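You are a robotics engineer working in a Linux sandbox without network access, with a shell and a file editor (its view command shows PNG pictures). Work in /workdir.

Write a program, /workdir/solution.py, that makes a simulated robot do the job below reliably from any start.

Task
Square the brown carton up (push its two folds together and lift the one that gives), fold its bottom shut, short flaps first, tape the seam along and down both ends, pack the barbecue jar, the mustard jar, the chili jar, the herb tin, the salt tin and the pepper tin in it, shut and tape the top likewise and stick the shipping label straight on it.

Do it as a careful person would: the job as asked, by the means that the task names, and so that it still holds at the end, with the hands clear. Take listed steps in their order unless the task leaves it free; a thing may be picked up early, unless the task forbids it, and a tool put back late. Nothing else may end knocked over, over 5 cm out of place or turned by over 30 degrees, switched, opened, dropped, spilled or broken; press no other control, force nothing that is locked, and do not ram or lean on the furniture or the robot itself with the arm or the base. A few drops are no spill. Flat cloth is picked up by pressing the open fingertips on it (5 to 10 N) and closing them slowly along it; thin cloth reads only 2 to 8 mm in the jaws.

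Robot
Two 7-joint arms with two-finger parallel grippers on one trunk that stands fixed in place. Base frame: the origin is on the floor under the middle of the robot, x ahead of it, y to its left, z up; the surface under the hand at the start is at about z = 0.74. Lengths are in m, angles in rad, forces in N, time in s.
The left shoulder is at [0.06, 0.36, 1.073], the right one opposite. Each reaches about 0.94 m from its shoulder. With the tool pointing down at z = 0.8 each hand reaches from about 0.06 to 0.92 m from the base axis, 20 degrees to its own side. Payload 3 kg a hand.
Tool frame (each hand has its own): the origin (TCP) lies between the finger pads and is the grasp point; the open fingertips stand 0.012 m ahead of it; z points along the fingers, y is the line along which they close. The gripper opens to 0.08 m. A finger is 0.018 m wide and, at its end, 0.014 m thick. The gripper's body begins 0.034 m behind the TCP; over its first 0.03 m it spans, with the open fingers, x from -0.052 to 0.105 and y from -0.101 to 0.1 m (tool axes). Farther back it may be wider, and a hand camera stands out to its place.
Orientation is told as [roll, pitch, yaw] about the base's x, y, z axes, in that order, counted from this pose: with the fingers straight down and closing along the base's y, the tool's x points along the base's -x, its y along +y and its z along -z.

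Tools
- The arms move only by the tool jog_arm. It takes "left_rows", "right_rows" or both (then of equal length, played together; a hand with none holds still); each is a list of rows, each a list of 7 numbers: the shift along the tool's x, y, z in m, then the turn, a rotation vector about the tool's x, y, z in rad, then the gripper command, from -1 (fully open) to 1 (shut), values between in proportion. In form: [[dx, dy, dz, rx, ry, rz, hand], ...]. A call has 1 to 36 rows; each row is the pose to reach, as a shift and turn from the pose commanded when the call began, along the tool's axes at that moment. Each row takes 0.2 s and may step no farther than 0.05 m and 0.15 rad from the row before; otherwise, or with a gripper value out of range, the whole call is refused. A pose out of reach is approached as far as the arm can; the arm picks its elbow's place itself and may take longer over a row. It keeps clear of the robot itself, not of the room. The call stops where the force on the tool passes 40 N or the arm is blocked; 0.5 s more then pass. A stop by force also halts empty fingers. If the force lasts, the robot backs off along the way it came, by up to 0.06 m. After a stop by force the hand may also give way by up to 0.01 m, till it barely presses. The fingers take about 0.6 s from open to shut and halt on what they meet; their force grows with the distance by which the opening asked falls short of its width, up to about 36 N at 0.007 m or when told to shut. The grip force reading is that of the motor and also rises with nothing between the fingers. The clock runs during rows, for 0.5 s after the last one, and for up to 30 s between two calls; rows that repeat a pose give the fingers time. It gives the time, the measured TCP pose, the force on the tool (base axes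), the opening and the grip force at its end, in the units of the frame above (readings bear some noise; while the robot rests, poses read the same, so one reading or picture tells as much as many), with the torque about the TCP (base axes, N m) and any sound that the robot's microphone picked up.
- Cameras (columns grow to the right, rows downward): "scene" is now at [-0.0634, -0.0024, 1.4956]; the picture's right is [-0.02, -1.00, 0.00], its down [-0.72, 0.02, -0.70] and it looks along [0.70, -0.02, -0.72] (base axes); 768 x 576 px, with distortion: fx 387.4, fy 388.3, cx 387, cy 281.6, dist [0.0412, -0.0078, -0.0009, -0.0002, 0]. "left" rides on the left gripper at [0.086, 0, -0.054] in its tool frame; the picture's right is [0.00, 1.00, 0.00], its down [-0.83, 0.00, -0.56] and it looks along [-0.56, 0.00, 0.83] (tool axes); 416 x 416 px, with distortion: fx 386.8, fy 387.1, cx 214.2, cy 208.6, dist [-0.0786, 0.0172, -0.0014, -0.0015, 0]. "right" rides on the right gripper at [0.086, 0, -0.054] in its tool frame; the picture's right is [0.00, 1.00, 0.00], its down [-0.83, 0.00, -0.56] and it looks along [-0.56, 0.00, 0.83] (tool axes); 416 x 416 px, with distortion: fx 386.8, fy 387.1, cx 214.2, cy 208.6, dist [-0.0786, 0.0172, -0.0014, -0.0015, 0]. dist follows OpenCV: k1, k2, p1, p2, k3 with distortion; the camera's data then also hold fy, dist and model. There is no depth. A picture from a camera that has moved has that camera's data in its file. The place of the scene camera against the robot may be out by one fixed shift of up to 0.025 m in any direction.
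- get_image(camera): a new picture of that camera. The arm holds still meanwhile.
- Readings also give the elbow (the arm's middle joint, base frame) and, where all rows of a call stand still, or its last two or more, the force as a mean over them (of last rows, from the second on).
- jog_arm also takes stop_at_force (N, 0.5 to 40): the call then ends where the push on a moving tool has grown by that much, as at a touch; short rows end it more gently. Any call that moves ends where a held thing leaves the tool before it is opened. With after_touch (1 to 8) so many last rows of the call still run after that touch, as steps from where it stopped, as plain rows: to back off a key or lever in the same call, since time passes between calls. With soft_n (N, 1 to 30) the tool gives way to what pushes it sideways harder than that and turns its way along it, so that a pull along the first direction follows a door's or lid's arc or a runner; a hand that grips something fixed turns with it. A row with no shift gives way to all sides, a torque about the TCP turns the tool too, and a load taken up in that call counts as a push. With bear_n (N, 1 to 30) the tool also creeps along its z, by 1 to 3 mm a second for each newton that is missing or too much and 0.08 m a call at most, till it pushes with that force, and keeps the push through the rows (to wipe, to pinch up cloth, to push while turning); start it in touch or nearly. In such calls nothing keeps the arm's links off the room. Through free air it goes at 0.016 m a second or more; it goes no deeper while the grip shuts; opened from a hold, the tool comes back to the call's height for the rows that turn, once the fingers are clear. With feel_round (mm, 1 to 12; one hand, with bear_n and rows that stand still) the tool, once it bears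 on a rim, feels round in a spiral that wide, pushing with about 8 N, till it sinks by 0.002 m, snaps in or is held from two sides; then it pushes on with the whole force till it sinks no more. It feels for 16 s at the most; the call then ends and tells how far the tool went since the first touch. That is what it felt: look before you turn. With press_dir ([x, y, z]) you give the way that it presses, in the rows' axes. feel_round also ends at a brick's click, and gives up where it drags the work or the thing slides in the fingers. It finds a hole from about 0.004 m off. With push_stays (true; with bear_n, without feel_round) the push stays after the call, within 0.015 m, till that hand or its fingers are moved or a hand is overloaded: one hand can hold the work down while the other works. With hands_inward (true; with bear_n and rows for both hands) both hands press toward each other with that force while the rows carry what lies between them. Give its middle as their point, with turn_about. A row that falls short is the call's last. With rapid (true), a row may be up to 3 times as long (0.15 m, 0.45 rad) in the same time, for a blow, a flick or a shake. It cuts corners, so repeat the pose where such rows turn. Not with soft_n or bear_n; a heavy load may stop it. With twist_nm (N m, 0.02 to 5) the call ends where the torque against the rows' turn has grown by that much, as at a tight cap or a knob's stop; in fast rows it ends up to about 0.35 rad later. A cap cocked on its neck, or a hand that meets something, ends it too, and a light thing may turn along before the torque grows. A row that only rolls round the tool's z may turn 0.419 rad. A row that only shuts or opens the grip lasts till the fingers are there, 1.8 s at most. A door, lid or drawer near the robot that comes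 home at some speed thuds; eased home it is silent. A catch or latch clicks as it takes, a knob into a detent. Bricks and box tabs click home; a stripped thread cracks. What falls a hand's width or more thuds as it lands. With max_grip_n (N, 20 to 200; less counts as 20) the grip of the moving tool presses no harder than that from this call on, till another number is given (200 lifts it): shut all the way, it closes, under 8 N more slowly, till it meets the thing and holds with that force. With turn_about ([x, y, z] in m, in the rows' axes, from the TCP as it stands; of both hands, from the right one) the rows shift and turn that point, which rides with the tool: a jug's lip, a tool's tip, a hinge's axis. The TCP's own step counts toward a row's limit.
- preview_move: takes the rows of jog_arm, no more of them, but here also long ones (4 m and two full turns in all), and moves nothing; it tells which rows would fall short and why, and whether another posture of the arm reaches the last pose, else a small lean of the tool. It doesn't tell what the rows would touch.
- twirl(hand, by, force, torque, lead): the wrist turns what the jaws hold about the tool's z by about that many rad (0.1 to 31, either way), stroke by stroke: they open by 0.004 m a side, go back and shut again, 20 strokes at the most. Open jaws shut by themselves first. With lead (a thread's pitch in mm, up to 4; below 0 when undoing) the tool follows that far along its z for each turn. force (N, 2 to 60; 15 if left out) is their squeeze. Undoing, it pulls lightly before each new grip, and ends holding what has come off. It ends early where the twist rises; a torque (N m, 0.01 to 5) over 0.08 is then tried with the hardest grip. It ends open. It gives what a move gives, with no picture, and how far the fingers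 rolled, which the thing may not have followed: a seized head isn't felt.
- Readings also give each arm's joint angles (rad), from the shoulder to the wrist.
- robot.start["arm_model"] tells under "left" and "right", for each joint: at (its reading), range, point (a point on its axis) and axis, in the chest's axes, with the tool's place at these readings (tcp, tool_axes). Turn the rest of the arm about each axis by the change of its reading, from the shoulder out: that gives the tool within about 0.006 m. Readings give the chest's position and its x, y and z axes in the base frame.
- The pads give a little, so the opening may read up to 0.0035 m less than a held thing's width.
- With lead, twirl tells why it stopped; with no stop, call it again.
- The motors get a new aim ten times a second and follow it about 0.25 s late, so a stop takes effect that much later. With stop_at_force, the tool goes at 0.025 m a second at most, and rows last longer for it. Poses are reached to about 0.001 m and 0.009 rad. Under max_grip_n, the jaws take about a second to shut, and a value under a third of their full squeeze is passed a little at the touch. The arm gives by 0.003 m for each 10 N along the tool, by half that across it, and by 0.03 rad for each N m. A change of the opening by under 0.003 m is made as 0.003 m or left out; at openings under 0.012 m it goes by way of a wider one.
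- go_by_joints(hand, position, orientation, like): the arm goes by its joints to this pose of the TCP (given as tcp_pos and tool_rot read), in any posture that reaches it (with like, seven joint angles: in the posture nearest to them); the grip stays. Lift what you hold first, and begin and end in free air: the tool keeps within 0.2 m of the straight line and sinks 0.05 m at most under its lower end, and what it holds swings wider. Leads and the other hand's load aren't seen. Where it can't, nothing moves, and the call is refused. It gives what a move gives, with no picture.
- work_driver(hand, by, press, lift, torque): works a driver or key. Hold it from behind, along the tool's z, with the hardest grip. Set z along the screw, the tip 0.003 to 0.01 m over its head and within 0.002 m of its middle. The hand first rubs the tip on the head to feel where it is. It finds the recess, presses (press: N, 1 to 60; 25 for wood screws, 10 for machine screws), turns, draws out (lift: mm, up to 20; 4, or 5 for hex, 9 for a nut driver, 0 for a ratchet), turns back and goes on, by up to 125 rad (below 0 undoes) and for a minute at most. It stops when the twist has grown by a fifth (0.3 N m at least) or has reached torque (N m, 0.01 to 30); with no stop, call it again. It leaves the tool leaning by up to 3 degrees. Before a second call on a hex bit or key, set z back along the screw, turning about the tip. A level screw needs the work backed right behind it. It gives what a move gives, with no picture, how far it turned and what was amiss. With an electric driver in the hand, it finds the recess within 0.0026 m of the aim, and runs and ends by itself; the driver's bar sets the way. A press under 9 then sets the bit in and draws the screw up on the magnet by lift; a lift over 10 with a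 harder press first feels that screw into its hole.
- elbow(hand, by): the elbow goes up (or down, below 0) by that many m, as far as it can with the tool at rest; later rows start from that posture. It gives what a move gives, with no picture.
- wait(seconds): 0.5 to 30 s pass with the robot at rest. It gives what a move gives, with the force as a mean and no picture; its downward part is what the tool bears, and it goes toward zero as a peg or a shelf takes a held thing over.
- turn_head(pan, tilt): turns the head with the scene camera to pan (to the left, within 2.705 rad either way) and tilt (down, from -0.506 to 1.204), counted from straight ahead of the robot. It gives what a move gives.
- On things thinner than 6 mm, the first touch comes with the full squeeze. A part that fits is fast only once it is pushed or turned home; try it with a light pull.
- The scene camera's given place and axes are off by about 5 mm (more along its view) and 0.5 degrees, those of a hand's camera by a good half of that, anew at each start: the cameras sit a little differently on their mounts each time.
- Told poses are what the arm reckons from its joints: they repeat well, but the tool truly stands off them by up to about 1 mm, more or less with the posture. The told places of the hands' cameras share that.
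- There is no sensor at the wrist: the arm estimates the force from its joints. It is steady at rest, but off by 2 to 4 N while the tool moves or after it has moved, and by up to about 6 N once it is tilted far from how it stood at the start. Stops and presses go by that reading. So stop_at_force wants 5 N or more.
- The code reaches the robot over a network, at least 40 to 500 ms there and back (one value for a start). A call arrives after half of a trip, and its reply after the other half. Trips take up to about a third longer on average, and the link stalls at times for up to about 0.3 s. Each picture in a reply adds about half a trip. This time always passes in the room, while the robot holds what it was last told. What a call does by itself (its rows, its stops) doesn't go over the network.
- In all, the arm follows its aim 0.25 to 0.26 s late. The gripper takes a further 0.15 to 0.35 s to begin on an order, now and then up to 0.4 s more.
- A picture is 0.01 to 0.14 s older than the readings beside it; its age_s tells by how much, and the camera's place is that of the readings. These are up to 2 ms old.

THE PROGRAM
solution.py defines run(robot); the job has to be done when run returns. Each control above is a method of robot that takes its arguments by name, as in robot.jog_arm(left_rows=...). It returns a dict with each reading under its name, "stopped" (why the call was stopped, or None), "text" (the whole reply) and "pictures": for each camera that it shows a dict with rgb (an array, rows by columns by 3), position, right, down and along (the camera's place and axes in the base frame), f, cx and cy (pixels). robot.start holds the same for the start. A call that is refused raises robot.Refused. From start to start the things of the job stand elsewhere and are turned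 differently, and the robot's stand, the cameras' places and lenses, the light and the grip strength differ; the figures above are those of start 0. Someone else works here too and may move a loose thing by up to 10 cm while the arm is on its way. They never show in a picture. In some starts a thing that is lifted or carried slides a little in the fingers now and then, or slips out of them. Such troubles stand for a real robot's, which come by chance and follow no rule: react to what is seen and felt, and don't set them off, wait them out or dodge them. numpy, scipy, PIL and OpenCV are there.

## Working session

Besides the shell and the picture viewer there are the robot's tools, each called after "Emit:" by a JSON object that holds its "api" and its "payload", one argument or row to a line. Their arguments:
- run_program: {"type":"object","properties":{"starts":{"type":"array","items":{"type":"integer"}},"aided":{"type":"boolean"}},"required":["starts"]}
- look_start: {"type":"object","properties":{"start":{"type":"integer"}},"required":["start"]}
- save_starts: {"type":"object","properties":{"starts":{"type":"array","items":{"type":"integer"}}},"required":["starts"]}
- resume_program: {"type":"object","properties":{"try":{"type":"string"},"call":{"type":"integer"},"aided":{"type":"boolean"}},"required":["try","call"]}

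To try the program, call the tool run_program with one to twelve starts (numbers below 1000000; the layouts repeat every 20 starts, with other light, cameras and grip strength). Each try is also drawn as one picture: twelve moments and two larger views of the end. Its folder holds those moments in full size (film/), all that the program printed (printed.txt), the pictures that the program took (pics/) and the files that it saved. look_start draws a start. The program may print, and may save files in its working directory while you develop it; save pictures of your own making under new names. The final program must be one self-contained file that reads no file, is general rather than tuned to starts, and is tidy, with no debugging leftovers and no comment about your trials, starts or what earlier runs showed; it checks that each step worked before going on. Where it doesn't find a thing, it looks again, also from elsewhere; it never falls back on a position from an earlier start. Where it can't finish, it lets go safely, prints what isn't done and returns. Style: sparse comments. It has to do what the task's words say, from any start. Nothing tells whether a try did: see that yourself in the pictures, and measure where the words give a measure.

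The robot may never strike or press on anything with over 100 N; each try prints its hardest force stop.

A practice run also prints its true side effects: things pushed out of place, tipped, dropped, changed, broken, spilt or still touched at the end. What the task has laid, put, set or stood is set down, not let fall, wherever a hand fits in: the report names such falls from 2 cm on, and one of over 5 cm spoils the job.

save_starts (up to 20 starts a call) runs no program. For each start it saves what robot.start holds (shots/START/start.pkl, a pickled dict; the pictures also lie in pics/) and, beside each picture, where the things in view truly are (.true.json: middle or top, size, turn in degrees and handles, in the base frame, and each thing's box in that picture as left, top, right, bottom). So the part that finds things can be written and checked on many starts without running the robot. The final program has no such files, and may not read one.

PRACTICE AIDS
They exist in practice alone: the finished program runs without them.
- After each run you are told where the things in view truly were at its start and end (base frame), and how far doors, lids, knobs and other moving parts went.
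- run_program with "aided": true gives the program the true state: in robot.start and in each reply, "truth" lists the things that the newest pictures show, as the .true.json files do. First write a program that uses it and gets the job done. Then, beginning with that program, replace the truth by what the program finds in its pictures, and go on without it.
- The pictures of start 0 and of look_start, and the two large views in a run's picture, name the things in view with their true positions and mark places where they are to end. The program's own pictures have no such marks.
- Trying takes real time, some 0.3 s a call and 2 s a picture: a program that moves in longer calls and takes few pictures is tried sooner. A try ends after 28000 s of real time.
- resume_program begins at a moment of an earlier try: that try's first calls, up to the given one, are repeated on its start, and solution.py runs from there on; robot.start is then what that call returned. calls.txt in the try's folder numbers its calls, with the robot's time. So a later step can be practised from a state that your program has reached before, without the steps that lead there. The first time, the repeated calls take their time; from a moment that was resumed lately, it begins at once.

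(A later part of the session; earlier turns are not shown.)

View /workdir/v/a.png

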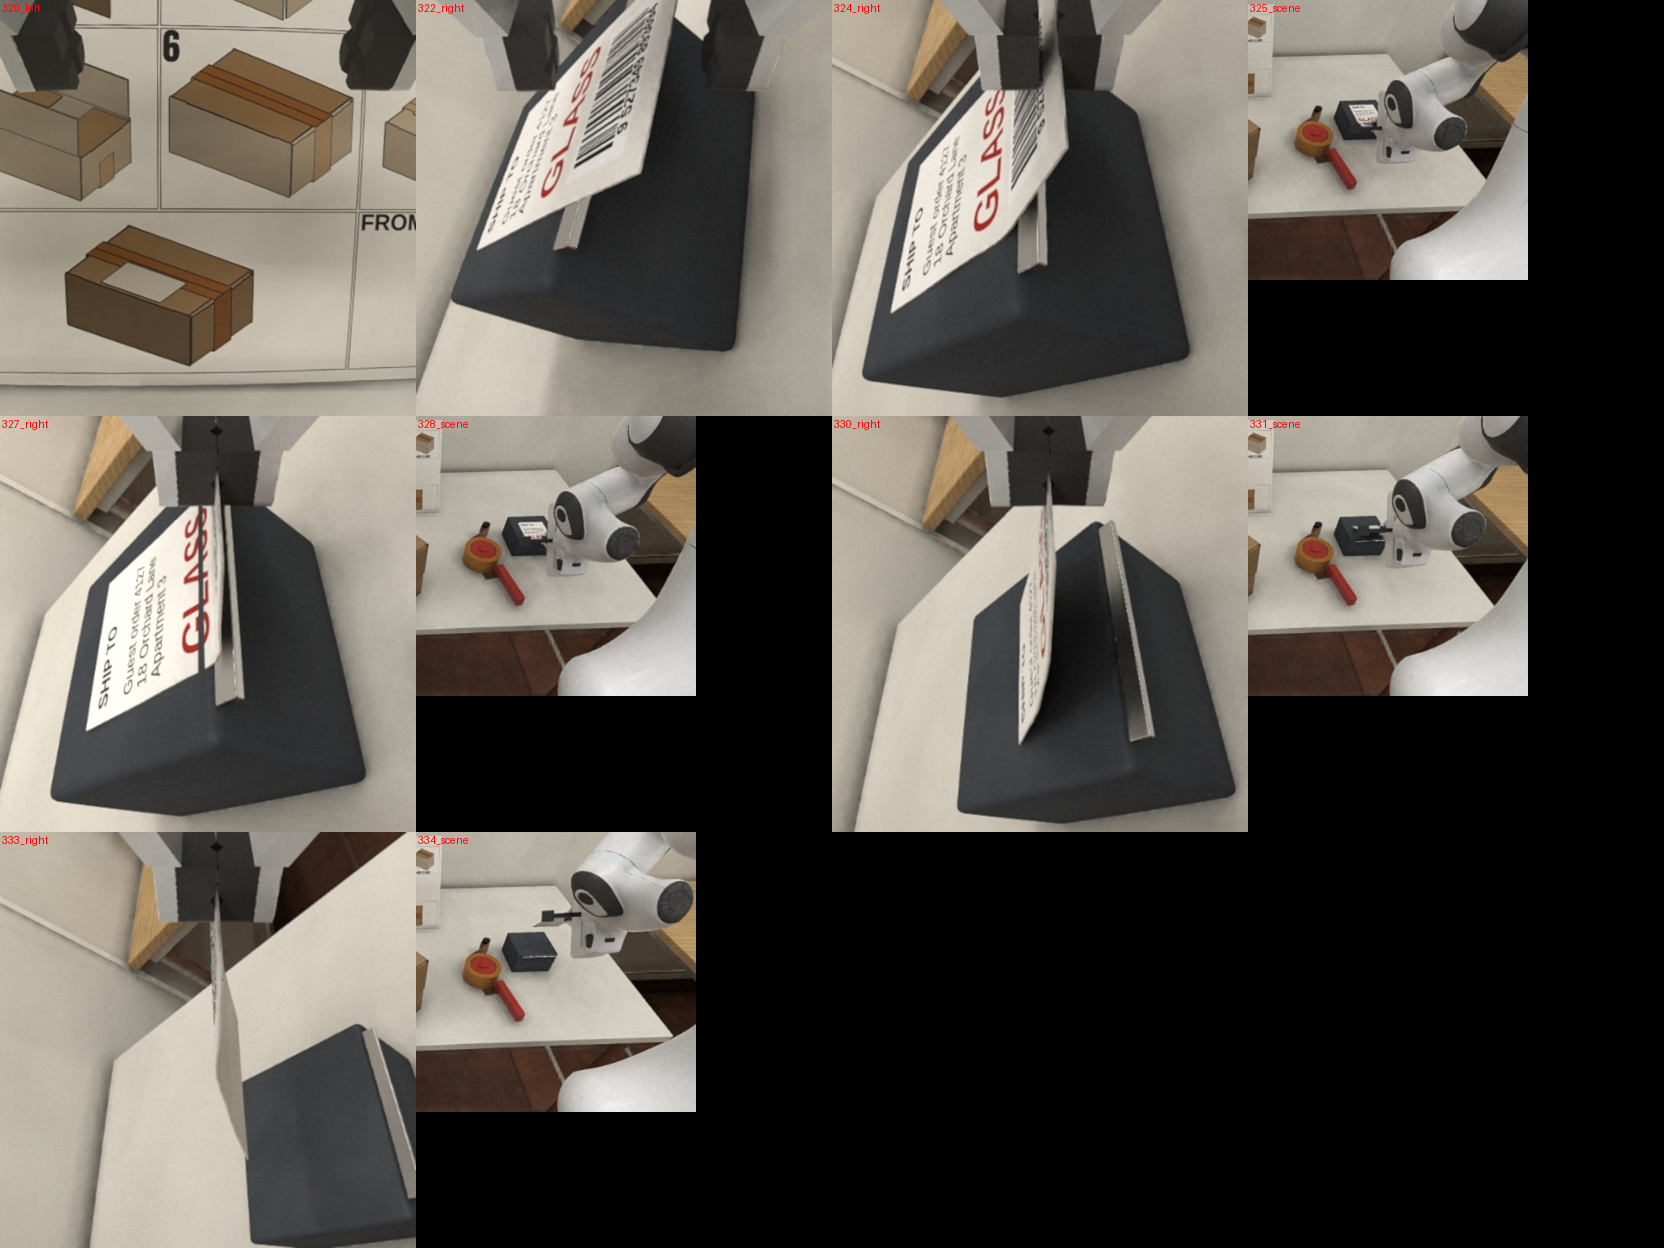

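```bash
cd /workdir && ls dev tools && cat dev/lib.py
```

```text
dev:
e1.py
e10.py
e11.py
e12.py
e13.py
e14.py
e15.py
e16.py
e17.py
e18.py
e19.py
e2.py
e20.py
e21.py
e3.py
e4.py
e5.py
e6.py
e7.py
e8.py
e9.py
flap.py
gun.py
kin.py
lib.py
sq.py
turn.py

tools:
cam.py
last.sh
montage.py
off.py
pics.py
import math
import numpy as np
import cv2
from scipy.spatial.transform import Rotation as Rot, Slerp

R0 = np.diag([-1.0, 1.0, -1.0])
X, Y, Z = np.eye(3)
OPEN, SHUT = 0.08, 0.0


def vec(*a):
    return np.array(a, float)


def unit(v):
    v = np.asarray(v, float)
    return v / np.linalg.norm(v)


def turn(axis, angle):
    return Rot.from_rotvec(unit(axis) * angle).as_matrix()


def rotvec(R):
    return Rot.from_matrix(R).as_rotvec()


def from_rpy(rpy):
    return Rot.from_euler("xyz", rpy).as_matrix() @ R0


def to_rpy(R):
    return Rot.from_matrix(R @ R0).as_euler("xyz")


def axes(z, x=None, y=None):
    z = unit(z)
    if x is not None:
        x = unit(np.asarray(x, float) - np.dot(x, z) * z)
        y = np.cross(z, x)
    else:
        y = unit(np.asarray(y, float) - np.dot(y, z) * z)
        x = np.cross(y, z)
    return np.column_stack([x, y, z])


def down(yaw=0.0):
    return turn(Z, yaw) @ R0


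class Bot:
    def __init__(self, robot):
        self.r = robot
        self.last = robot.start
        self.p, self.R, self.w = {}, {}, {}
        for h in ("left", "right"):
            self.sync(h)
            self.w[h] = self.last[h + "_grip_width"]
        self.truth, self.arm = {}, {}
        self.note(robot.start)

    def note(self, rep):
        if "left_tcp_pos" in rep:
            self.last = rep
        for t in rep.get("truth") or []:
            self.truth[t["name"]] = t
        return rep

    def pos(self, h):
        return np.array(self.last[h + "_tcp_pos"], float)

    def rot(self, h):
        return from_rpy(self.last[h + "_tool_rot"])

    def force(self, h):
        return np.array(self.last[h + "_contact_force"], float)

    def width(self, h):
        return self.last[h + "_grip_width"]

    def sync(self, h):
        self.p[h], self.R[h] = self.pos(h), self.rot(h)

    def picture(self, cam):
        return self.note(self.r.get_image(camera=cam))["pictures"][cam]

    def play(self, paths, **kw):
        """paths: hand -> list of (p, R, width), one a row."""
        n = max(len(v) for v in paths.values())
        paths = {h: list(v) + [v[-1]] * (n - len(v)) for h, v in paths.items()}
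        for i in range(0, n, 36):
            rows = {}
            for h, path in paths.items():
                p0, Rc = self.p[h], self.R[h]
                rows[h + "_rows"] = [
                    [*map(float, Rc.T @ (p - p0)), *map(float, rotvec(Rc.T @ R)), float(np.clip(1 - w / 0.04, -1, 1))]
                    for p, R, w in path[i:i + 36]]
            rep = self.note(self.r.jog_arm(**rows, **kw))
            for h, path in paths.items():
                self.p[h], self.R[h], self.w[h] = path[i:i + 36][-1]
            if rep["stopped"] or "out of reach" in rep["text"]:
                rep["stopped"] = rep["stopped"] or "out of reach"
                for h in paths:
                    self.sync(h)
                break
        return rep

    def line(self, h, way, step=0.04, ang=0.13):
        p0, Rs, w0 = self.p[h], self.R[h], self.w[h]
        out = []
        for wp in way:
            p, R, w = (list(wp) + [None, None])[:3]
            p = p0 if p is None else np.asarray(p, float)
            R = Rs if R is None else R
            w = w0 if w is None else w
            rv = rotvec(Rs.T @ R)
            n = max(1, math.ceil(np.linalg.norm(p - p0) / step), math.ceil(np.linalg.norm(rv) / ang))
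            for k in range(1, n + 1):
                out.append((p0 + (p - p0) * k / n, Rs @ Rot.from_rotvec(rv * k / n).as_matrix(), w))
            p0, Rs, w0 = p, R, w
        return out

    def move(self, h, p=None, R=None, w=None, step=0.04, ang=0.13, **kw):
        return self.play({h: self.line(h, [(p, R, w)], step, ang)}, **kw)

    def path(self, h, way, step=0.04, ang=0.13, **kw):
        return self.play({h: self.line(h, way, step, ang)}, **kw)

    def both(self, left, right, step=0.04, ang=0.13, **kw):
        return self.play({"left": self.line("left", left, step, ang), "right": self.line("right", right, step, ang)}, **kw)

    def grip(self, h, w, n=2, **kw):
        return self.play({h: [(self.p[h], self.R[h], w)] * n}, **kw)

    def joints(self, h, p, R, like=None):
        kw = {"like": list(map(float, like))} if like is not None else {}
        rep = self.note(self.r.go_by_joints(hand=h, position=list(map(float, p)), orientation=list(map(float, to_rpy(R))), **kw))
        self.sync(h)
        return rep

    def show(self, tag, hands=("left", "right")):
        np.set_printoptions(precision=4, suppress=True, linewidth=200)
        print("==", tag, "t=%.1f" % self.last["clock"], "stopped:", self.last["stopped"])
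        for h in hands:
            print("  ", h[0], np.round(self.pos(h), 3), "e", np.round((self.pos(h) - self.p[h]) * 1000).astype(int), "r%.2f" % np.linalg.norm(rotvec(self.rot(h) @ self.R[h].T)),
                  "F", self.force(h), "T", self.last[h + "_torque"], "w", self.width(h), "gf", self.last[h + "_finger_force"], "q", np.round(self.last[h + "_joint angles"], 1))
        for l in self.last["text"].splitlines():
            if not l.startswith(("left_", "right_", "clock", "chest", "head")) and "joints allow" not in l:
                print("   >", l)


    def state(self, tag, cam="scene", also=()):
        rep = self.note(self.r.get_image(camera=cam))
        out = []
        for t in rep.get("truth") or []:
            n = t["name"].replace("brown carton ", "")
            if "now" in t:
                out.append("%s=%g" % ("".join(w[0] for w in n.split()) if "flap" in n else n.replace(" wall", "W"), t["now"]))
            elif n in also or not ("jar" in n or "tin" in n or "label" in n or "leaflet" in n or "gun" in n):
                out.append("%s %s y%s t%s" % (n, t.get("centre", t.get("top")), t.get("yaw"), t.get("tilt")))
        print("##", tag, "t=%.1f" % self.last["clock"], "; ".join(sorted(out)))


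CAM_AT = vec(0.086, 0, -0.054)
CAM_ALONG = unit([-0.563, 0, 0.8265])


def look_pose(target, along, dist, right):
    """Tool pose that has the hand camera look at target along `along`, picture's right = right."""
    along = unit(along)
    y = unit(np.asarray(right, float) - np.dot(right, along) * along)
    Rc = np.column_stack([np.cross(y, along), y, along])
    Rt = np.column_stack([np.cross(Y, CAM_ALONG), Y, CAM_ALONG])
    R = Rc @ Rt.T
    return np.asarray(target, float) - along * dist - R @ CAM_AT, R



def quiet():
    for _ in range(1600):
        print()
```

```bash
cd /workdir && cat dev/kin.py dev/sq.py dev/turn.py dev/flap.py dev/gun.py
```

```text
class Arm:
    """Kinematics of one arm, in the base frame."""

    def __init__(self, start, h):
        m = start["arm_model"][h]
        chest, C = np.array(start["chest position"]), np.array(start["chest axes"]).T
        self.at, self.range = np.array(m["at"]), np.array(m["range"])
        self.point = np.array(m["point"]) @ C.T + chest
        self.axis = np.array([unit(C @ a) for a in m["axis"]])
        self.tcp, self.tool = C @ m["tcp"] + chest, Rot.from_matrix(C @ np.array(m["tool_axes"]).T).as_matrix()
        self.K = [np.cross(np.eye(3), a) for a in self.axis]

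    def chain(self, q):
        R, t, points, axes_ = np.eye(3), np.zeros(3), [], []
        for p, a, K, d in zip(self.point, self.axis, self.K, q - self.at):
            points.append(R @ p + t)
            axes_.append(R @ a)
            S = np.eye(3) + math.sin(d) * K + (1 - math.cos(d)) * K @ K
            R, t = R @ S, R @ (p - S @ p) + t
        return R @ self.tcp + t, R @ self.tool, np.array(points), np.array(axes_)

    def solve(self, p, R, q, rounds=60):
        q = np.array(q, float)
        lo, hi = self.range.T + [[0.03], [-0.03]]
        for _ in range(rounds):
            pc, Rc, points, ax = self.chain(q)
            e = np.r_[p - pc, 0.3 * rotvec(R @ Rc.T)]
            if np.linalg.norm(e) < 3e-4:
                break
            J = np.vstack([np.cross(ax, pc - points).T, 0.3 * ax.T])
            W = np.clip(np.minimum(q - lo, hi - q) / 0.4, 0.02, 1)
            dq = W * (J.T @ np.linalg.solve((J * W) @ J.T + 1e-4 * np.eye(6), e))
            q = np.clip(q + dq * min(1, 0.3 / np.abs(dq).max()), lo, hi)
        return q, np.linalg.norm(e)

    def margin(self, q):
        return np.min(np.minimum(q - self.range[:, 0], self.range[:, 1] - q))

    def plain(self, q):
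        """The same tool pose with the elbow brought upright."""
        p, R = self.chain(q)[:2]
        for _ in range(8):
            q = self.solve(p, R, q + vec(0.4, 0, -0.4, 0, 0, 0, 0) * q[2], 15)[0]
        return q

    def posture(self, p, R):
        """The plain, elbow-up posture for a pose."""
        best = None
        for q5, q7 in ((0, 0), (0, -2.2), (1.2, 0.6), (1.2, -1.8)):
            q, e = self.solve(p, R, [0.1, 0.2, 0, 2.1, q5, 1.1, q7], 40)
            cost = 100 * e + abs(q[2]) + 0.3 * abs(q[4]) + 3 * max(0, 0.4 - self.margin(q))
            if best is None or cost < best[0]:
                best = cost, q
        return best[1]


def swing(b, h, p, R, w=None, step=0.045, ang=0.14):
    """Rows on a straight line, turning the way the joints would."""
    arm = Arm(b.r.start, h) if h not in b.arm else b.arm[h]
    b.arm[h] = arm
    q0, q1 = arm.plain(np.array(b.last[h + "_joint angles"])), arm.posture(p, R)
    f = np.linspace(0, 1, 9)
    Rs = [b.R[h]] + [arm.chain(q0 + (q1 - q0) * s)[1] for s in f[1:-1]] + [R]
    ps = [b.p[h] + (p - b.p[h]) * s for s in f]
    cost = np.r_[0, np.cumsum([max(np.linalg.norm(ps[i + 1] - ps[i]) / step, np.linalg.norm(rotvec(Rs[i].T @ Rs[i + 1])) / ang, 1e-3) for i in range(8)])]
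    t = np.linspace(0, cost[-1], math.ceil(cost[-1]) + 1)[1:]
    turns = Slerp(cost, Rot.from_matrix(Rs))(np.minimum(t, cost[-1])).as_matrix()
    return [(b.p[h] + (p - b.p[h]) * s, Rk, b.w[h] if w is None else w) for s, Rk in zip(np.interp(t, cost, f), turns)]


def travel(b, **goals):
    return b.play({h: swing(b, h, *g) for h, g in goals.items()})
TABLE = 0.74
def tipped(u, lean, side):
    """side -1: left fold. lean > 0: hand leans outward. Returns R and the TCP's offset from the inner tip edge."""
    z = -Z * np.cos(lean) - side * u * np.sin(lean)
    R = axes(z, x=side * u)
    return R, -R[:, 2] * 0.011 + R[:, 0] * 0.009


def square_poses(L, u, deg, press=0.0):
    th = np.radians(deg)
    wall, out = u * np.cos(th) + Z * np.sin(th), u * np.sin(th) - Z * np.cos(th)
    give = np.interp(deg, [2, 6, 12, 25, 40, 80], [0.015, 0.015, 0.008, 0.004, 0.002, 0.0])
    lean = np.radians(np.interp(deg, [42, 72], [0, 27]))
    R, o = tipped(u, lean, -1)
    A = L + u * np.interp(deg, [2, 70], [0, 0.11]) + Z * 0.0037
    left = A + Z * (0.02 * np.sin(lean) - 0.0017) + o
    reach = max((left + R @ vec(*q) - A) @ out + 0.0037 for q in ((-0.009, 0, 0.011), (-0.052, 0, -0.045)))
    left = left + u * (give + (-reach / np.sin(th) if deg > 50 else -0.0037 * np.sin(th)))
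    lam = np.radians(np.interp(deg, [20, 95], [8.6, 49]))
    R2, o2 = tipped(u, -lam, 1)
    n, up = u * np.cos(lam) + Z * np.sin(lam), -u * np.sin(lam) + Z * np.cos(lam)
    off = 0.0037 * max(np.sin(lam), np.sin(th - lam)) + 0.007 * max(0, np.sin(th - lam - np.pi / 2))
    right = A + u * (0.24 - give) + wall * (0.17 - press) + n * off - up * 0.006 + o2
    return (left, R, 0.05), (right, R2, 0.05)


def open_up(b, L, u):
    l, r = square_poses(L, u, 2)
    pl, pr = l[0] - u * 0.023, r[0] + u * 0.023
    b.both([(pl + Z * 0.1, l[1], 0.05), (pl + Z * 0.02,)], [(pr + Z * 0.1, r[1], 0.05), (pr + Z * 0.02,)])
    b.both([(pl,)], [(pr,)], step=0.01)
    b.both([l], [r], step=0.003); b.show("squeeze")
    P = [square_poses(L, u, d) for d in list(np.arange(3.5, 14, 1.5)) + list(np.arange(16, 106.1, 3))]
    b.play({"left": [p[0] for p in P], "right": [p[1] for p in P]}); b.show("106"); b.state("106")
    b.path("right", [square_poses(L, u, 107, 0.005)[1]], step=0.002); b.show("press"); b.state("press")
    b.path("left", [(b.p["left"] - u * 0.04 + Z * 0.01,), (b.p["left"] - u * 0.1 + Z * 0.1,), (b.p["left"] - u * 0.25 + Z * 0.22, down(-0.8))]); b.show("left off"); b.state("left off")


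def pinch_pose(side, C, a, half, tilt, roll, w=0.07):
    """side +1: left hand. a: pinch axis, from left to right."""
    t = np.radians(tilt)
    z = side * a
    T = turn(a, np.radians(roll))
    R = T @ turn(np.cross(Z, z), t) @ axes(z, x=Z)
    p = C - z * (half + 0.011 * np.cos(t) + 0.009 * abs(np.sin(t))) + T @ Z * (0.011 * np.sin(t) + np.sign(t) * 0.009 * (1 - np.cos(t)))
    return p, R, w


def pinch(b, keys, step=0.02, ang=6, **kw):
    """keys: (C, a, half, tilt, roll), the first one is where the hands are."""
    rows = []
    for k0, k1 in zip(keys, keys[1:]):
        n = max(1, math.ceil(max(np.linalg.norm(k1[0] - k0[0]) / step, abs(k1[2] - k0[2]) / min(step, 0.004), abs(k1[3] - k0[3]) / ang,
                                 abs(k1[4] - k0[4]) / ang, np.linalg.norm(k1[1] - k0[1]) / 0.05)))
        for f in np.arange(1, n + 1) / n:
            C, a, half, tilt, roll = (p + (q - p) * f for p, q in zip(k0, k1))
            rows.append([pinch_pose(s, C, unit(a), half, tilt, roll) for s in (1, -1)])
    return b.play({"left": [r[0] for r in rows], "right": [r[1] for r in rows]}, **kw)

def on_flap(H, n, deg, r):
    a = np.radians(deg)
    return H + r * (Z * np.cos(a) + n * np.sin(a)) + 0.0037 * (Z * np.sin(a) - n * np.cos(a))

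def tip_pose(P, n, lean, w=0.0):
    """Shut fingers, tool y along the hinge, camera outward; P is where the tip's inner edge is."""
    t = np.radians(lean)
    R = axes(-Z * np.cos(t) + n * np.sin(t), x=-n)
    return P - R @ vec(-0.009, 0, 0.011), R, w

def pair_pose(C, n, half, deg, r, lean, inside=False):
    """n points from the left hand's flap to the right hand's."""
    out = []
    for s in (1, -1):
        P = on_flap(C - s * n * half, s * n, deg, r)
        if inside:
            a = np.radians(deg)
            P = P - 0.0037 * (Z * np.sin(a) - s * n * np.cos(a)) + s * n * 0.018
        p, R, w = tip_pose(P, s * n, lean)
        out.append((p + Z * 0 + (Z * np.sin(np.radians(deg)) - s * n * np.cos(np.radians(deg))) * 0.018 * max(0, np.sin(np.radians(deg + lean - 90))), R, w))
    return out

def sweep(b, C, n, half, keys, inside=False, step=5, **kw):
    rows = []
    for k0, k1 in zip(keys, keys[1:]):
        m = max(1, math.ceil(max(abs(k1[0] - k0[0]) / step, abs(k1[1] - k0[1]) / 0.01, abs(k1[2] - k0[2]) / 6)))
        rows += [pair_pose(C, n, half, *(np.array(k0) + (np.array(k1) - k0) * f), inside) for f in np.arange(1, m + 1) / m]
    return b.play({"left": [r[0] for r in rows], "right": [r[1] for r in rows]}, **kw)

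def enter(b, poses, up=0.06):
    l, r = poses
    travel(b, left=(l[0] + Z * up, l[1], l[2]), right=(r[0] + Z * up, r[1], r[2])); b.both([l], [r], step=0.02)

def rise(b, z):
    b.both([(np.r_[b.p["left"][:2], z],)], [(np.r_[b.p["right"][:2], z],)])

def edge_pose(H, n, deg, r, lean, w=0.0):
    """Finger on the outer side of a flap (n points inward); a flap flared past the lean rides on the finger's side."""
    if deg >= -lean:
        P = on_flap(H, n, deg, r)
    else:
        P = on_flap(H, n, deg, 0.083) - (0.083 - r) * (Z * np.cos(np.radians(lean)) - n * np.sin(np.radians(lean)))
    return tip_pose(P, n, lean, w)

def arc(H, n, keys, step=6, pose=edge_pose):
    rows = []
    for k0, k1 in zip(keys, keys[1:]):
        m = max(1, math.ceil(max(abs(k1[0] - k0[0]) / step, abs(k1[1] - k0[1]) / 0.01, abs(k1[2] - k0[2]) / 6)))
        rows += [pose(H, n, *(np.array(k0) + (np.array(k1) - k0) * f)) for f in np.arange(1, m + 1) / m]
    return rows

ROLLER = vec(-0.193, -0.034, 0)
def gunR(phi, zdir=Y):
    t = np.cross(Z, zdir)
    return axes(zdir, x=t * np.cos(np.radians(phi)) + Z * np.sin(np.radians(phi)))

def gun_pose(roller, phi, zdir=Y):
    R = gunR(phi, zdir)
    return np.asarray(roller, float) - R @ ROLLER, R
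```

```bash
cd /workdir && for f in e9 e11 e14 e15 e16 e17 e19 e21; do echo "#### $f"; cat dev/$f.py; done; cat tools/last.sh tools/off.py tools/cam.py mk.sh
```

```text
#### e9

def run(robot):
    b = Bot(robot)
    u = turn(Z, np.radians(-103)) @ X; C = vec(0.541, -0.003, 0.85)
    b.both([(b.p["left"] + Y * 0.03, turn(Y, -0.4) @ b.R["left"])], [(b.p["right"] - Y * 0.03, turn(Y, -0.4) @ b.R["right"])])
    k = [C, u, 0.1237 + 0.025, 0, 45]
    l, r = (pinch_pose(s, *k) for s in (1, -1))
    travel(b, left=(l[0] + Z * 0.17, l[1], l[2]), right=(r[0] + Z * 0.17, r[1], r[2])); b.both([l], [r]); b.show("beside"); b.state("beside")
    def to(**kw):
        old = list(k)
        for n, v in kw.items(): k[["C", "a", "half", "tilt", "roll"].index(n)] = v
        return [old, list(k)]
    pinch(b, to(half=0.116)); b.show("pinched"); b.state("pinched")
    pinch(b, to(C=C + Z * 0.02), step=0.005); b.show("up"); b.state("up")
    pinch(b, to(C=C + Z * 0.08)); b.show("up"); b.state("up")
    pinch(b, to(roll=0)); b.show("rolled"); b.state("rolled")
    pinch(b, to(roll=-45)); b.show("rolled"); b.state("rolled")
    pinch(b, to(C=vec(0.55, 0.0, 0.885))); b.show("low"); b.state("low")
    pinch(b, to(C=vec(0.55, 0.0, 0.873)), step=0.003); b.show("down"); b.state("down")
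    pinch(b, to(half=0.14)); b.show("open"); b.state("open")
    b.both([(b.p["left"] + Z * 0.12 + Y * 0.03,)], [(b.p["right"] + Z * 0.12 - Y * 0.03,)])
    travel(b, left=(vec(0.45, 0.33, 1.1), down()), right=(vec(0.45, -0.33, 1.1), down())); b.show("off"); b.state("off")
    quiet()
#### e11

def run(robot):
    b = Bot(robot)
    C = vec(0.52, 0.007, 0.9225); C2 = vec(0.55, 0.0, 0.9225)
    def hold(C, deg, w):
        u = turn(Z, np.radians(deg)) @ X
        return [(C - s * u * 0.122 + Z * 0.068, axes(-Z, y=u if s < 0 else -u), w) for s in (1, -1)]
    l, r = hold(C, -102, 0.03)
    print(l[1][:, 0], r[1][:, 0])
    enter(b, (l, r)); b.show("at")
    b.both([(None, None, 0)] * 3, [(None, None, 0)] * 3); b.show("grip")
    P = [hold(C + (C2 - C) * f, -102 - 43 * f, 0) for f in np.linspace(0, 1, 10)[1:]]
    b.play({"left": [p[0] for p in P], "right": [p[1] for p in P]}); b.show("yawed"); b.state("yawed")
    b.both([(None, None, 0.03)] * 3, [(None, None, 0.03)] * 3); rise(b, 1.07); b.state("free")
    d = turn(Z, np.radians(35)) @ X; side = np.cross(Z, d)
    CL = C2 + Z * 0.0035
    enter(b, pair_pose(CL, -side, 0.085, 5, 0.07, 0, True)); b.show("in")
    sweep(b, CL, -side, 0.085, [(5, 0.07, 0), (-70, 0.07, 0)], True); b.show("flared"); b.state("flared")
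    rise(b, 1.07); b.state("free")
    enter(b, pair_pose(C2, -d, 0.12, -12, 0.072, 10)); b.show("short")
    sweep(b, C2, -d, 0.12, [(-12, 0.072, 10), (55, 0.072, 10), (90, 0.06, 15)]); b.show("90"); b.state("90")
    sweep(b, C2, -d, 0.12, [(90, 0.06, 15), (40, 0.065, 15)]); b.state("free")
    sweep(b, C2, -d, 0.12, [(40, 0.065, 15), (90, 0.06, 15), (107, 0.06, 15)]); b.show("107"); b.state("107")
    sweep(b, C2, -d, 0.12, [(107, 0.06, 15), (50, 0.065, 15)]); b.state("free")
    sweep(b, C2, -d, 0.12, [(50, 0.065, 15), (90, 0.06, 15), (107, 0.06, 15)]); b.note(robot.wait(seconds=20)); b.show("107"); b.state("107")
    sweep(b, C2, -d, 0.12, [(107, 0.06, 15), (50, 0.065, 15)]); b.state("free")
    rise(b, 1.07)
    quiet()
#### e14

def run(robot):
    b = Bot(robot); b.w = {"left": 0.0, "right": 0.0}
    C = vec(0.5505, 0.0, 0.926)
    d = turn(Z, np.radians(35.5)) @ X; side = np.cross(Z, d)
    enter(b, pair_pose(C, -side, 0.085, -20, 0.07, 0, True)); b.show("in")
    sweep(b, C, -side, 0.085, [(-20, 0.07, 0), (-70, 0.07, 0), (-100, 0.065, 0)], True); b.show("flared"); b.state("flared")
    rise(b, 1.07); b.state("free")
    HR, HL = C - side * 0.085, C + side * 0.085
    p, R, _ = tip_pose(C + side * 0.036, -side, 10)
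    pr, Rr, _ = edge_pose(HR, side, -65, 0.065, 35)
    travel(b, left=(p + Z * 0.09, R, 0.08), right=(pr - side * 0.04 + Z * 0.1, Rr, 0.0))
    b.both([(p + Z * 0.05,)], [(pr - side * 0.04,)]); b.show("over")
    b.move("left", p - Z * 0.004, step=0.01); b.show("hold"); b.state("hold")
    b.move("right", pr, step=0.015)
    k = (-65, 0.065, 35)
    for deg in (-30, 0, 20, 40, 60, 80):
        k2 = (deg, 0.065 if deg < 30 else 0.055, 35 if deg < 30 else 45)
        b.play({"right": arc(HR, side, [k, k2])}); k = k2; b.show("at %d" % deg); b.state("at")
        if b.last["stopped"]: break
    quiet()
#### e15

def run(robot):
    b = Bot(robot); b.w = {"left": 0.08, "right": 0.0}
    C = vec(0.549, 0.0, 0.926)
    d = turn(Z, np.radians(36)) @ X; side = np.cross(Z, d)
    HR, HL = C - side * 0.085, C + side * 0.085
    p, R, _ = edge_pose(HL, -side, -70, 0.065, 35)
    b.path("left", [(b.p["left"] + Z * 0.07 + side * 0.015,), (p + side * 0.04 + Z * 0.09, R, 0.0), (p + side * 0.04,), (p,)]); b.show("out"); b.state("out")
    b.play({"left": arc(HL, -side, [(-70, 0.065, 35), (20, 0.065, 35), (40, 0.055, 45), (80, 0.055, 45)])}); b.show("shut"); b.state("shut")
    b.note(robot.wait(seconds=20)); b.state("held")
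    b.play({"left": arc(HL, -side, [(80, 0.055, 45), (15, 0.06, 45)]), "right": arc(HR, side, [(80, 0.055, 45), (15, 0.06, 45)])}); b.show("free"); b.state("free", also=["red tape gun"])
    travel(b, left=(vec(0.45, 0.3, 1.1), down(), 0.05), right=(vec(0.5, -0.37, 1.05), down(), 0.05)); b.state("away", also=["red tape gun"])
    g = b.truth["red tape gun"]; yaw = np.radians(g["yaw"])
    G = np.array(g["handles"][0]) + turn(Z, yaw) @ X * 0.04
    b.path("right", [(G + Z * 0.12, down(yaw), 0.05), (G,)])
    b.grip("right", 0.0, 3); b.show("grip", ["right"])
    b.move("right", G + Z * 0.3, step=0.03); b.show("lift", ["right"]); b.state("lift", also=["red tape gun"])
    quiet()
#### e16

def run(robot):
    b = Bot(robot); b.w = {"left": 0.05, "right": 0.0}
    C = vec(0.549, -0.001, 0.9297)
    d = turn(Z, np.radians(36)) @ X; side = np.cross(Z, d)
    RL = axes(-Z, x=-d)
    P = C - d * 0.06 + Z * 0.012
    travel(b, left=(P + Z * 0.1, RL, 0.05))
    b.move("left", P + Z * 0.005, step=0.015); b.move("left", P - Z * 0.004, step=0.003); b.show("press", ["left"]); b.state("press")
    E = C + d * 0.1237
    def g(s, z, phi): return (*gun_pose(E + d * s + Z * z, phi, side), 0.0)
    travel(b, right=g(0.05, 0.05, 90)); b.show("over", ["right"]); b.state("over", also=["red tape gun"])
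    b.path("right", [g(0.03, -0.055, 95)]); b.show("beside", ["right"]); b.state("beside", also=["red tape gun"])
    b.path("right", [g(0.0, -0.055, 95)], step=0.005); b.show("touch"); b.state("touch", also=["red tape gun"])
    b.path("right", [g(0.0, -0.005, 95)], step=0.005); b.show("up"); b.state("up")
    b.path("right", [g(-0.002, 0.004, 90), g(-0.01, 0.006, 80), g(-0.04, 0.004, 75)], step=0.004, ang=0.05); b.show("top"); b.state("top", also=["red tape gun"])
    quiet()
#### e17

def run(robot):
    b = Bot(robot); b.w = {"left": 0.05, "right": 0.0}
    C = vec(0.548, -0.003, 0.9297)
    d = turn(Z, np.radians(36)) @ X; side = np.cross(Z, d)
    E = C + d * 0.1237; N = C - d * 0.1237
    def g(s, z, phi, E=E): return (*gun_pose(E + d * s + Z * z, phi, side), 0.0)
    b.p["right"], b.R["right"] = g(-0.04, 0.004, 75)[:2]
    b.sync("right")
    b.move("left", b.p["left"] + Z * 0.07 + side * 0.04, step=0.02); b.state("lifted")
    p, R, _ = tip_pose(C + side * 0.058 + d * 0.02, -side, 35)
    travel(b, left=(p + Z * 0.05 + side * 0.03, R, 0.0)); b.picture("left"); b.path("left", [(p + Z * 0.01,)]); b.move("left", p - Z * 0.007, step=0.004); b.show("side")
    b.path("right", [g(-0.12, 0.006, 60)], step=0.01); b.show("mid"); b.state("mid", also=["red tape gun"])
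    b.path("right", [g(0.01, 0.006, 35, N)], step=0.01); b.show("end"); b.state("end", also=["red tape gun"])
    b.path("right", [g(-0.004, 0.004, 25, N), g(-0.008, -0.005, 15, N), g(-0.008, -0.055, 10, N)], step=0.004, ang=0.05); b.show("down"); b.state("down", also=["red tape gun"])
    for phi in (25, 35, 45, 52):
        b.path("right", [g(-0.008, -0.055, phi, N)], ang=0.05); b.show("cut %d" % phi, ["right"]); b.picture("scene")
    b.path("right", [g(-0.05, -0.055, 45, N)], step=0.01); b.show("off", ["right"]); b.state("off")
    quiet()
#### e19

def run(robot):
    b = Bot(robot); b.w = {"left": 0.08, "right": 0.0}
    C = vec(0.553, -0.002, 0.9297)
    d = turn(Z, np.radians(37.5)) @ X; side = np.cross(Z, d)
    G = vec(0.534, -0.387, 0.769)
    b.move("left", b.p["left"] + Z * 0.12)
    travel(b, right=(G + Z * 0.2, down(np.radians(10)), 0.0), left=(vec(0.45, 0.3, 1.1), down(), 0.07))
    b.move("right", G + Z * 0.015); b.move("right", G, step=0.004); b.show("gun down", ["right"]); b.grip("right", 0.05, 3); b.move("right", G + Z * 0.25); b.state("parked", also=["red tape gun"])
    P = vec(0.552, -0.002, 0.74 + 0.15)
    k = [P, -side, 0.0887 + 0.025, 15, 0]
    l, r = (pinch_pose(s, *k) for s in (1, -1))
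    travel(b, left=(l[0] + Z * 0.17, l[1], l[2]), right=(r[0] + Z * 0.17, r[1], r[2])); b.both([l], [r]); b.show("beside"); b.state("beside")
    def to(**kw):
        old = list(k)
        for n, v in kw.items(): k[["C", "a", "half", "tilt", "roll"].index(n)] = v
        return [old, list(k)]
    for tilt in (25, 15, 8, 0):
        pinch(b, to(tilt=tilt))
        pinch(b, to(half=0.0887 - 0.006)); b.show("pinched %d" % tilt)
        pinch(b, to(C=P + Z * 0.02), step=0.005); b.state("up")
        pinch(b, to(C=P), step=0.005)
        pinch(b, to(half=0.1))
    quiet()
#### e21

def run(robot):
    b = Bot(robot); b.w = {"left": 0.07, "right": 0.08}
    E = vec(0.603, -0.51, 0.815); a = X
    p = np.radians(40)
    z = a * np.cos(p) - Z * np.sin(p)
    R = axes(z, x=np.cross(Z, a))
    P = E + a * 0.007 + Z * 0.007
    travel(b, right=(P - z * 0.05 + Z * 0.08, R, 0.04), left=look_pose(vec(0.93, 0.02, 0.82), (1, -0.05, -0.75), 0.2, Y)); b.picture("left")
    b.path("right", [(P - a * 0.05,), (P,)], step=0.02); b.show("at", ["right"]); b.picture("right")
    b.path("right", [(P, R, 0.03), (P, R, 0.02), (P, R, 0.01), (P, R, 0.0), (P, R, 0.0), (P, R, 0.0)]); b.show("shut", ["right"]); b.picture("right"); b.state("shut", also=["shipping label"])
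    b.move("right", P + Z * 0.02 - a * 0.005, step=0.004); b.show("up", ["right"]); b.picture("right"); b.state("up", also=["shipping label"])
    b.move("right", P + Z * 0.06 - a * 0.01, step=0.008); b.show("up", ["right"]); b.picture("right"); b.state("up", also=["shipping label"])
    b.move("right", P + Z * 0.16 - a * 0.02, step=0.01); b.show("up", ["right"]); b.picture("right"); b.state("up", also=["shipping label"])
    quiet()
#!/bin/sh
d=$(ls -d /workdir/runs/* | tail -1); echo $d last call $(tail -1 $d/calls.txt); grep -v "^$" $d/printed.txt | sed -e "${Q:-s/ q \[.*//}" | grep -v "stops so far" | cut -c1-260
import pickle,numpy as np
exec(open('/workdir/dev/lib.py').read()); exec(open('/workdir/dev/kin.py').read())
np.set_printoptions(precision=3,suppress=True,linewidth=200)
S=pickle.load(open('/workdir/shots/4/start.pkl','rb'))
ARM={h:Arm(S,h) for h in ('left','right')}
def follow(h,way,q=None,p=None,R=None,verbose=True):
    a=ARM[h]; q=a.at.copy() if q is None else np.array(q,float)
    p0,Rs=a.chain(q)[:2]
    for k,(p,R) in enumerate(way):
        p=p0 if p is None else np.array(p,float); R=Rs if R is None else R
        rv=rotvec(Rs.T@R); n=max(1,int(np.linalg.norm(p-p0)/0.03),int(np.linalg.norm(rv)/0.1)); worst=0; mm=9
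        for i in range(1,n+1):
            q,e=a.solve(p0+(p-p0)*i/n,Rs@Rot.from_rotvec(rv*i/n).as_matrix(),q); worst=max(worst,e); mm=min(mm,a.margin(q))
        pts=a.chain(q)[2]
        if verbose: print(h,k,p,'err %.4f marg %.2f'%(worst,mm),'q',np.round(q,2),'elbow',pts[3].round(2),'wrist',pts[5].round(2))
        p0,Rs=p,R
    return q
import json, numpy as np, cv2
from PIL import Image
def load(path):
    c=json.load(open(path.replace('.png','.json')))
    c={k:(np.array(v) if isinstance(v,list) else v) for k,v in c.items()}
    c['rgb']=np.array(Image.open(path).convert('RGB'))
    return c
def K(c): return np.array([[c['f'],0,c['cx']],[0,c.get('fy',c['f']),c['cy']],[0,0,1]])
def proj(c,P):
    P=np.atleast_2d(P)-c['position']; Q=np.c_[P@c['right'],P@c['down'],P@c['along']]
    return cv2.projectPoints(Q.reshape(-1,1,3),np.zeros(3),np.zeros(3),K(c),np.array(c['dist'],float))[0].reshape(-1,2)
def ray(c,uv):
    n=cv2.undistortPoints(np.array(uv,float).reshape(-1,1,2),K(c),np.array(c['dist'],float)).reshape(-1,2)
    return n[:,:1]*c['right']+n[:,1:]*c['down']+c['along']
def onplane(c,uv,z,n=(0,0,1)):
    n=np.array(n,float); d=ray(c,uv); t=(z-c['position']@n)/(d@n); return c['position']+d*t[:,None]
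def rectify(c,o,ex,ey,xr,yr,res=0.0005,grid=0.01):
    """plane view: ex to the right, ey up"""
    o,ex,ey=map(lambda a:np.array(a,float),(o,ex,ey))
    xs=np.arange(xr[0],xr[1],res); ys=np.arange(yr[1],yr[0],-res)
    gx,gy=np.meshgrid(xs,ys); P=o+gx.reshape(-1,1)*ex+gy.reshape(-1,1)*ey
    uv=proj(c,P).reshape(len(ys),len(xs),2).astype(np.float32)
    im=cv2.remap(c['rgb'],uv[...,0],uv[...,1],cv2.INTER_CUBIC)
    if grid:
        ov=im.copy()
        for k in range(int(np.ceil(xr[0]/grid)),int(xr[1]/grid)+1):
            u=int(round((k*grid-xr[0])/res)); cv2.line(ov,(u,0),(u,len(ys)),(255,0,0) if k==0 else (0,255,255) if k%5==0 else (0,120,255),1)
        for k in range(int(np.ceil(yr[0]/grid)),int(yr[1]/grid)+1):
            u=int(round((yr[1]-k*grid)/res)); cv2.line(ov,(0,u),(len(xs),u),(255,0,0) if k==0 else (0,255,255) if k%5==0 else (0,120,255),1)
        im=cv2.addWeighted(im,0.7,ov,0.3,0)
    return Image.fromarray(im)
#!/bin/sh
cd /workdir/dev; cat lib.py kin.py "$@" > ../solution.py; python3 -m py_compile ../solution.py
```

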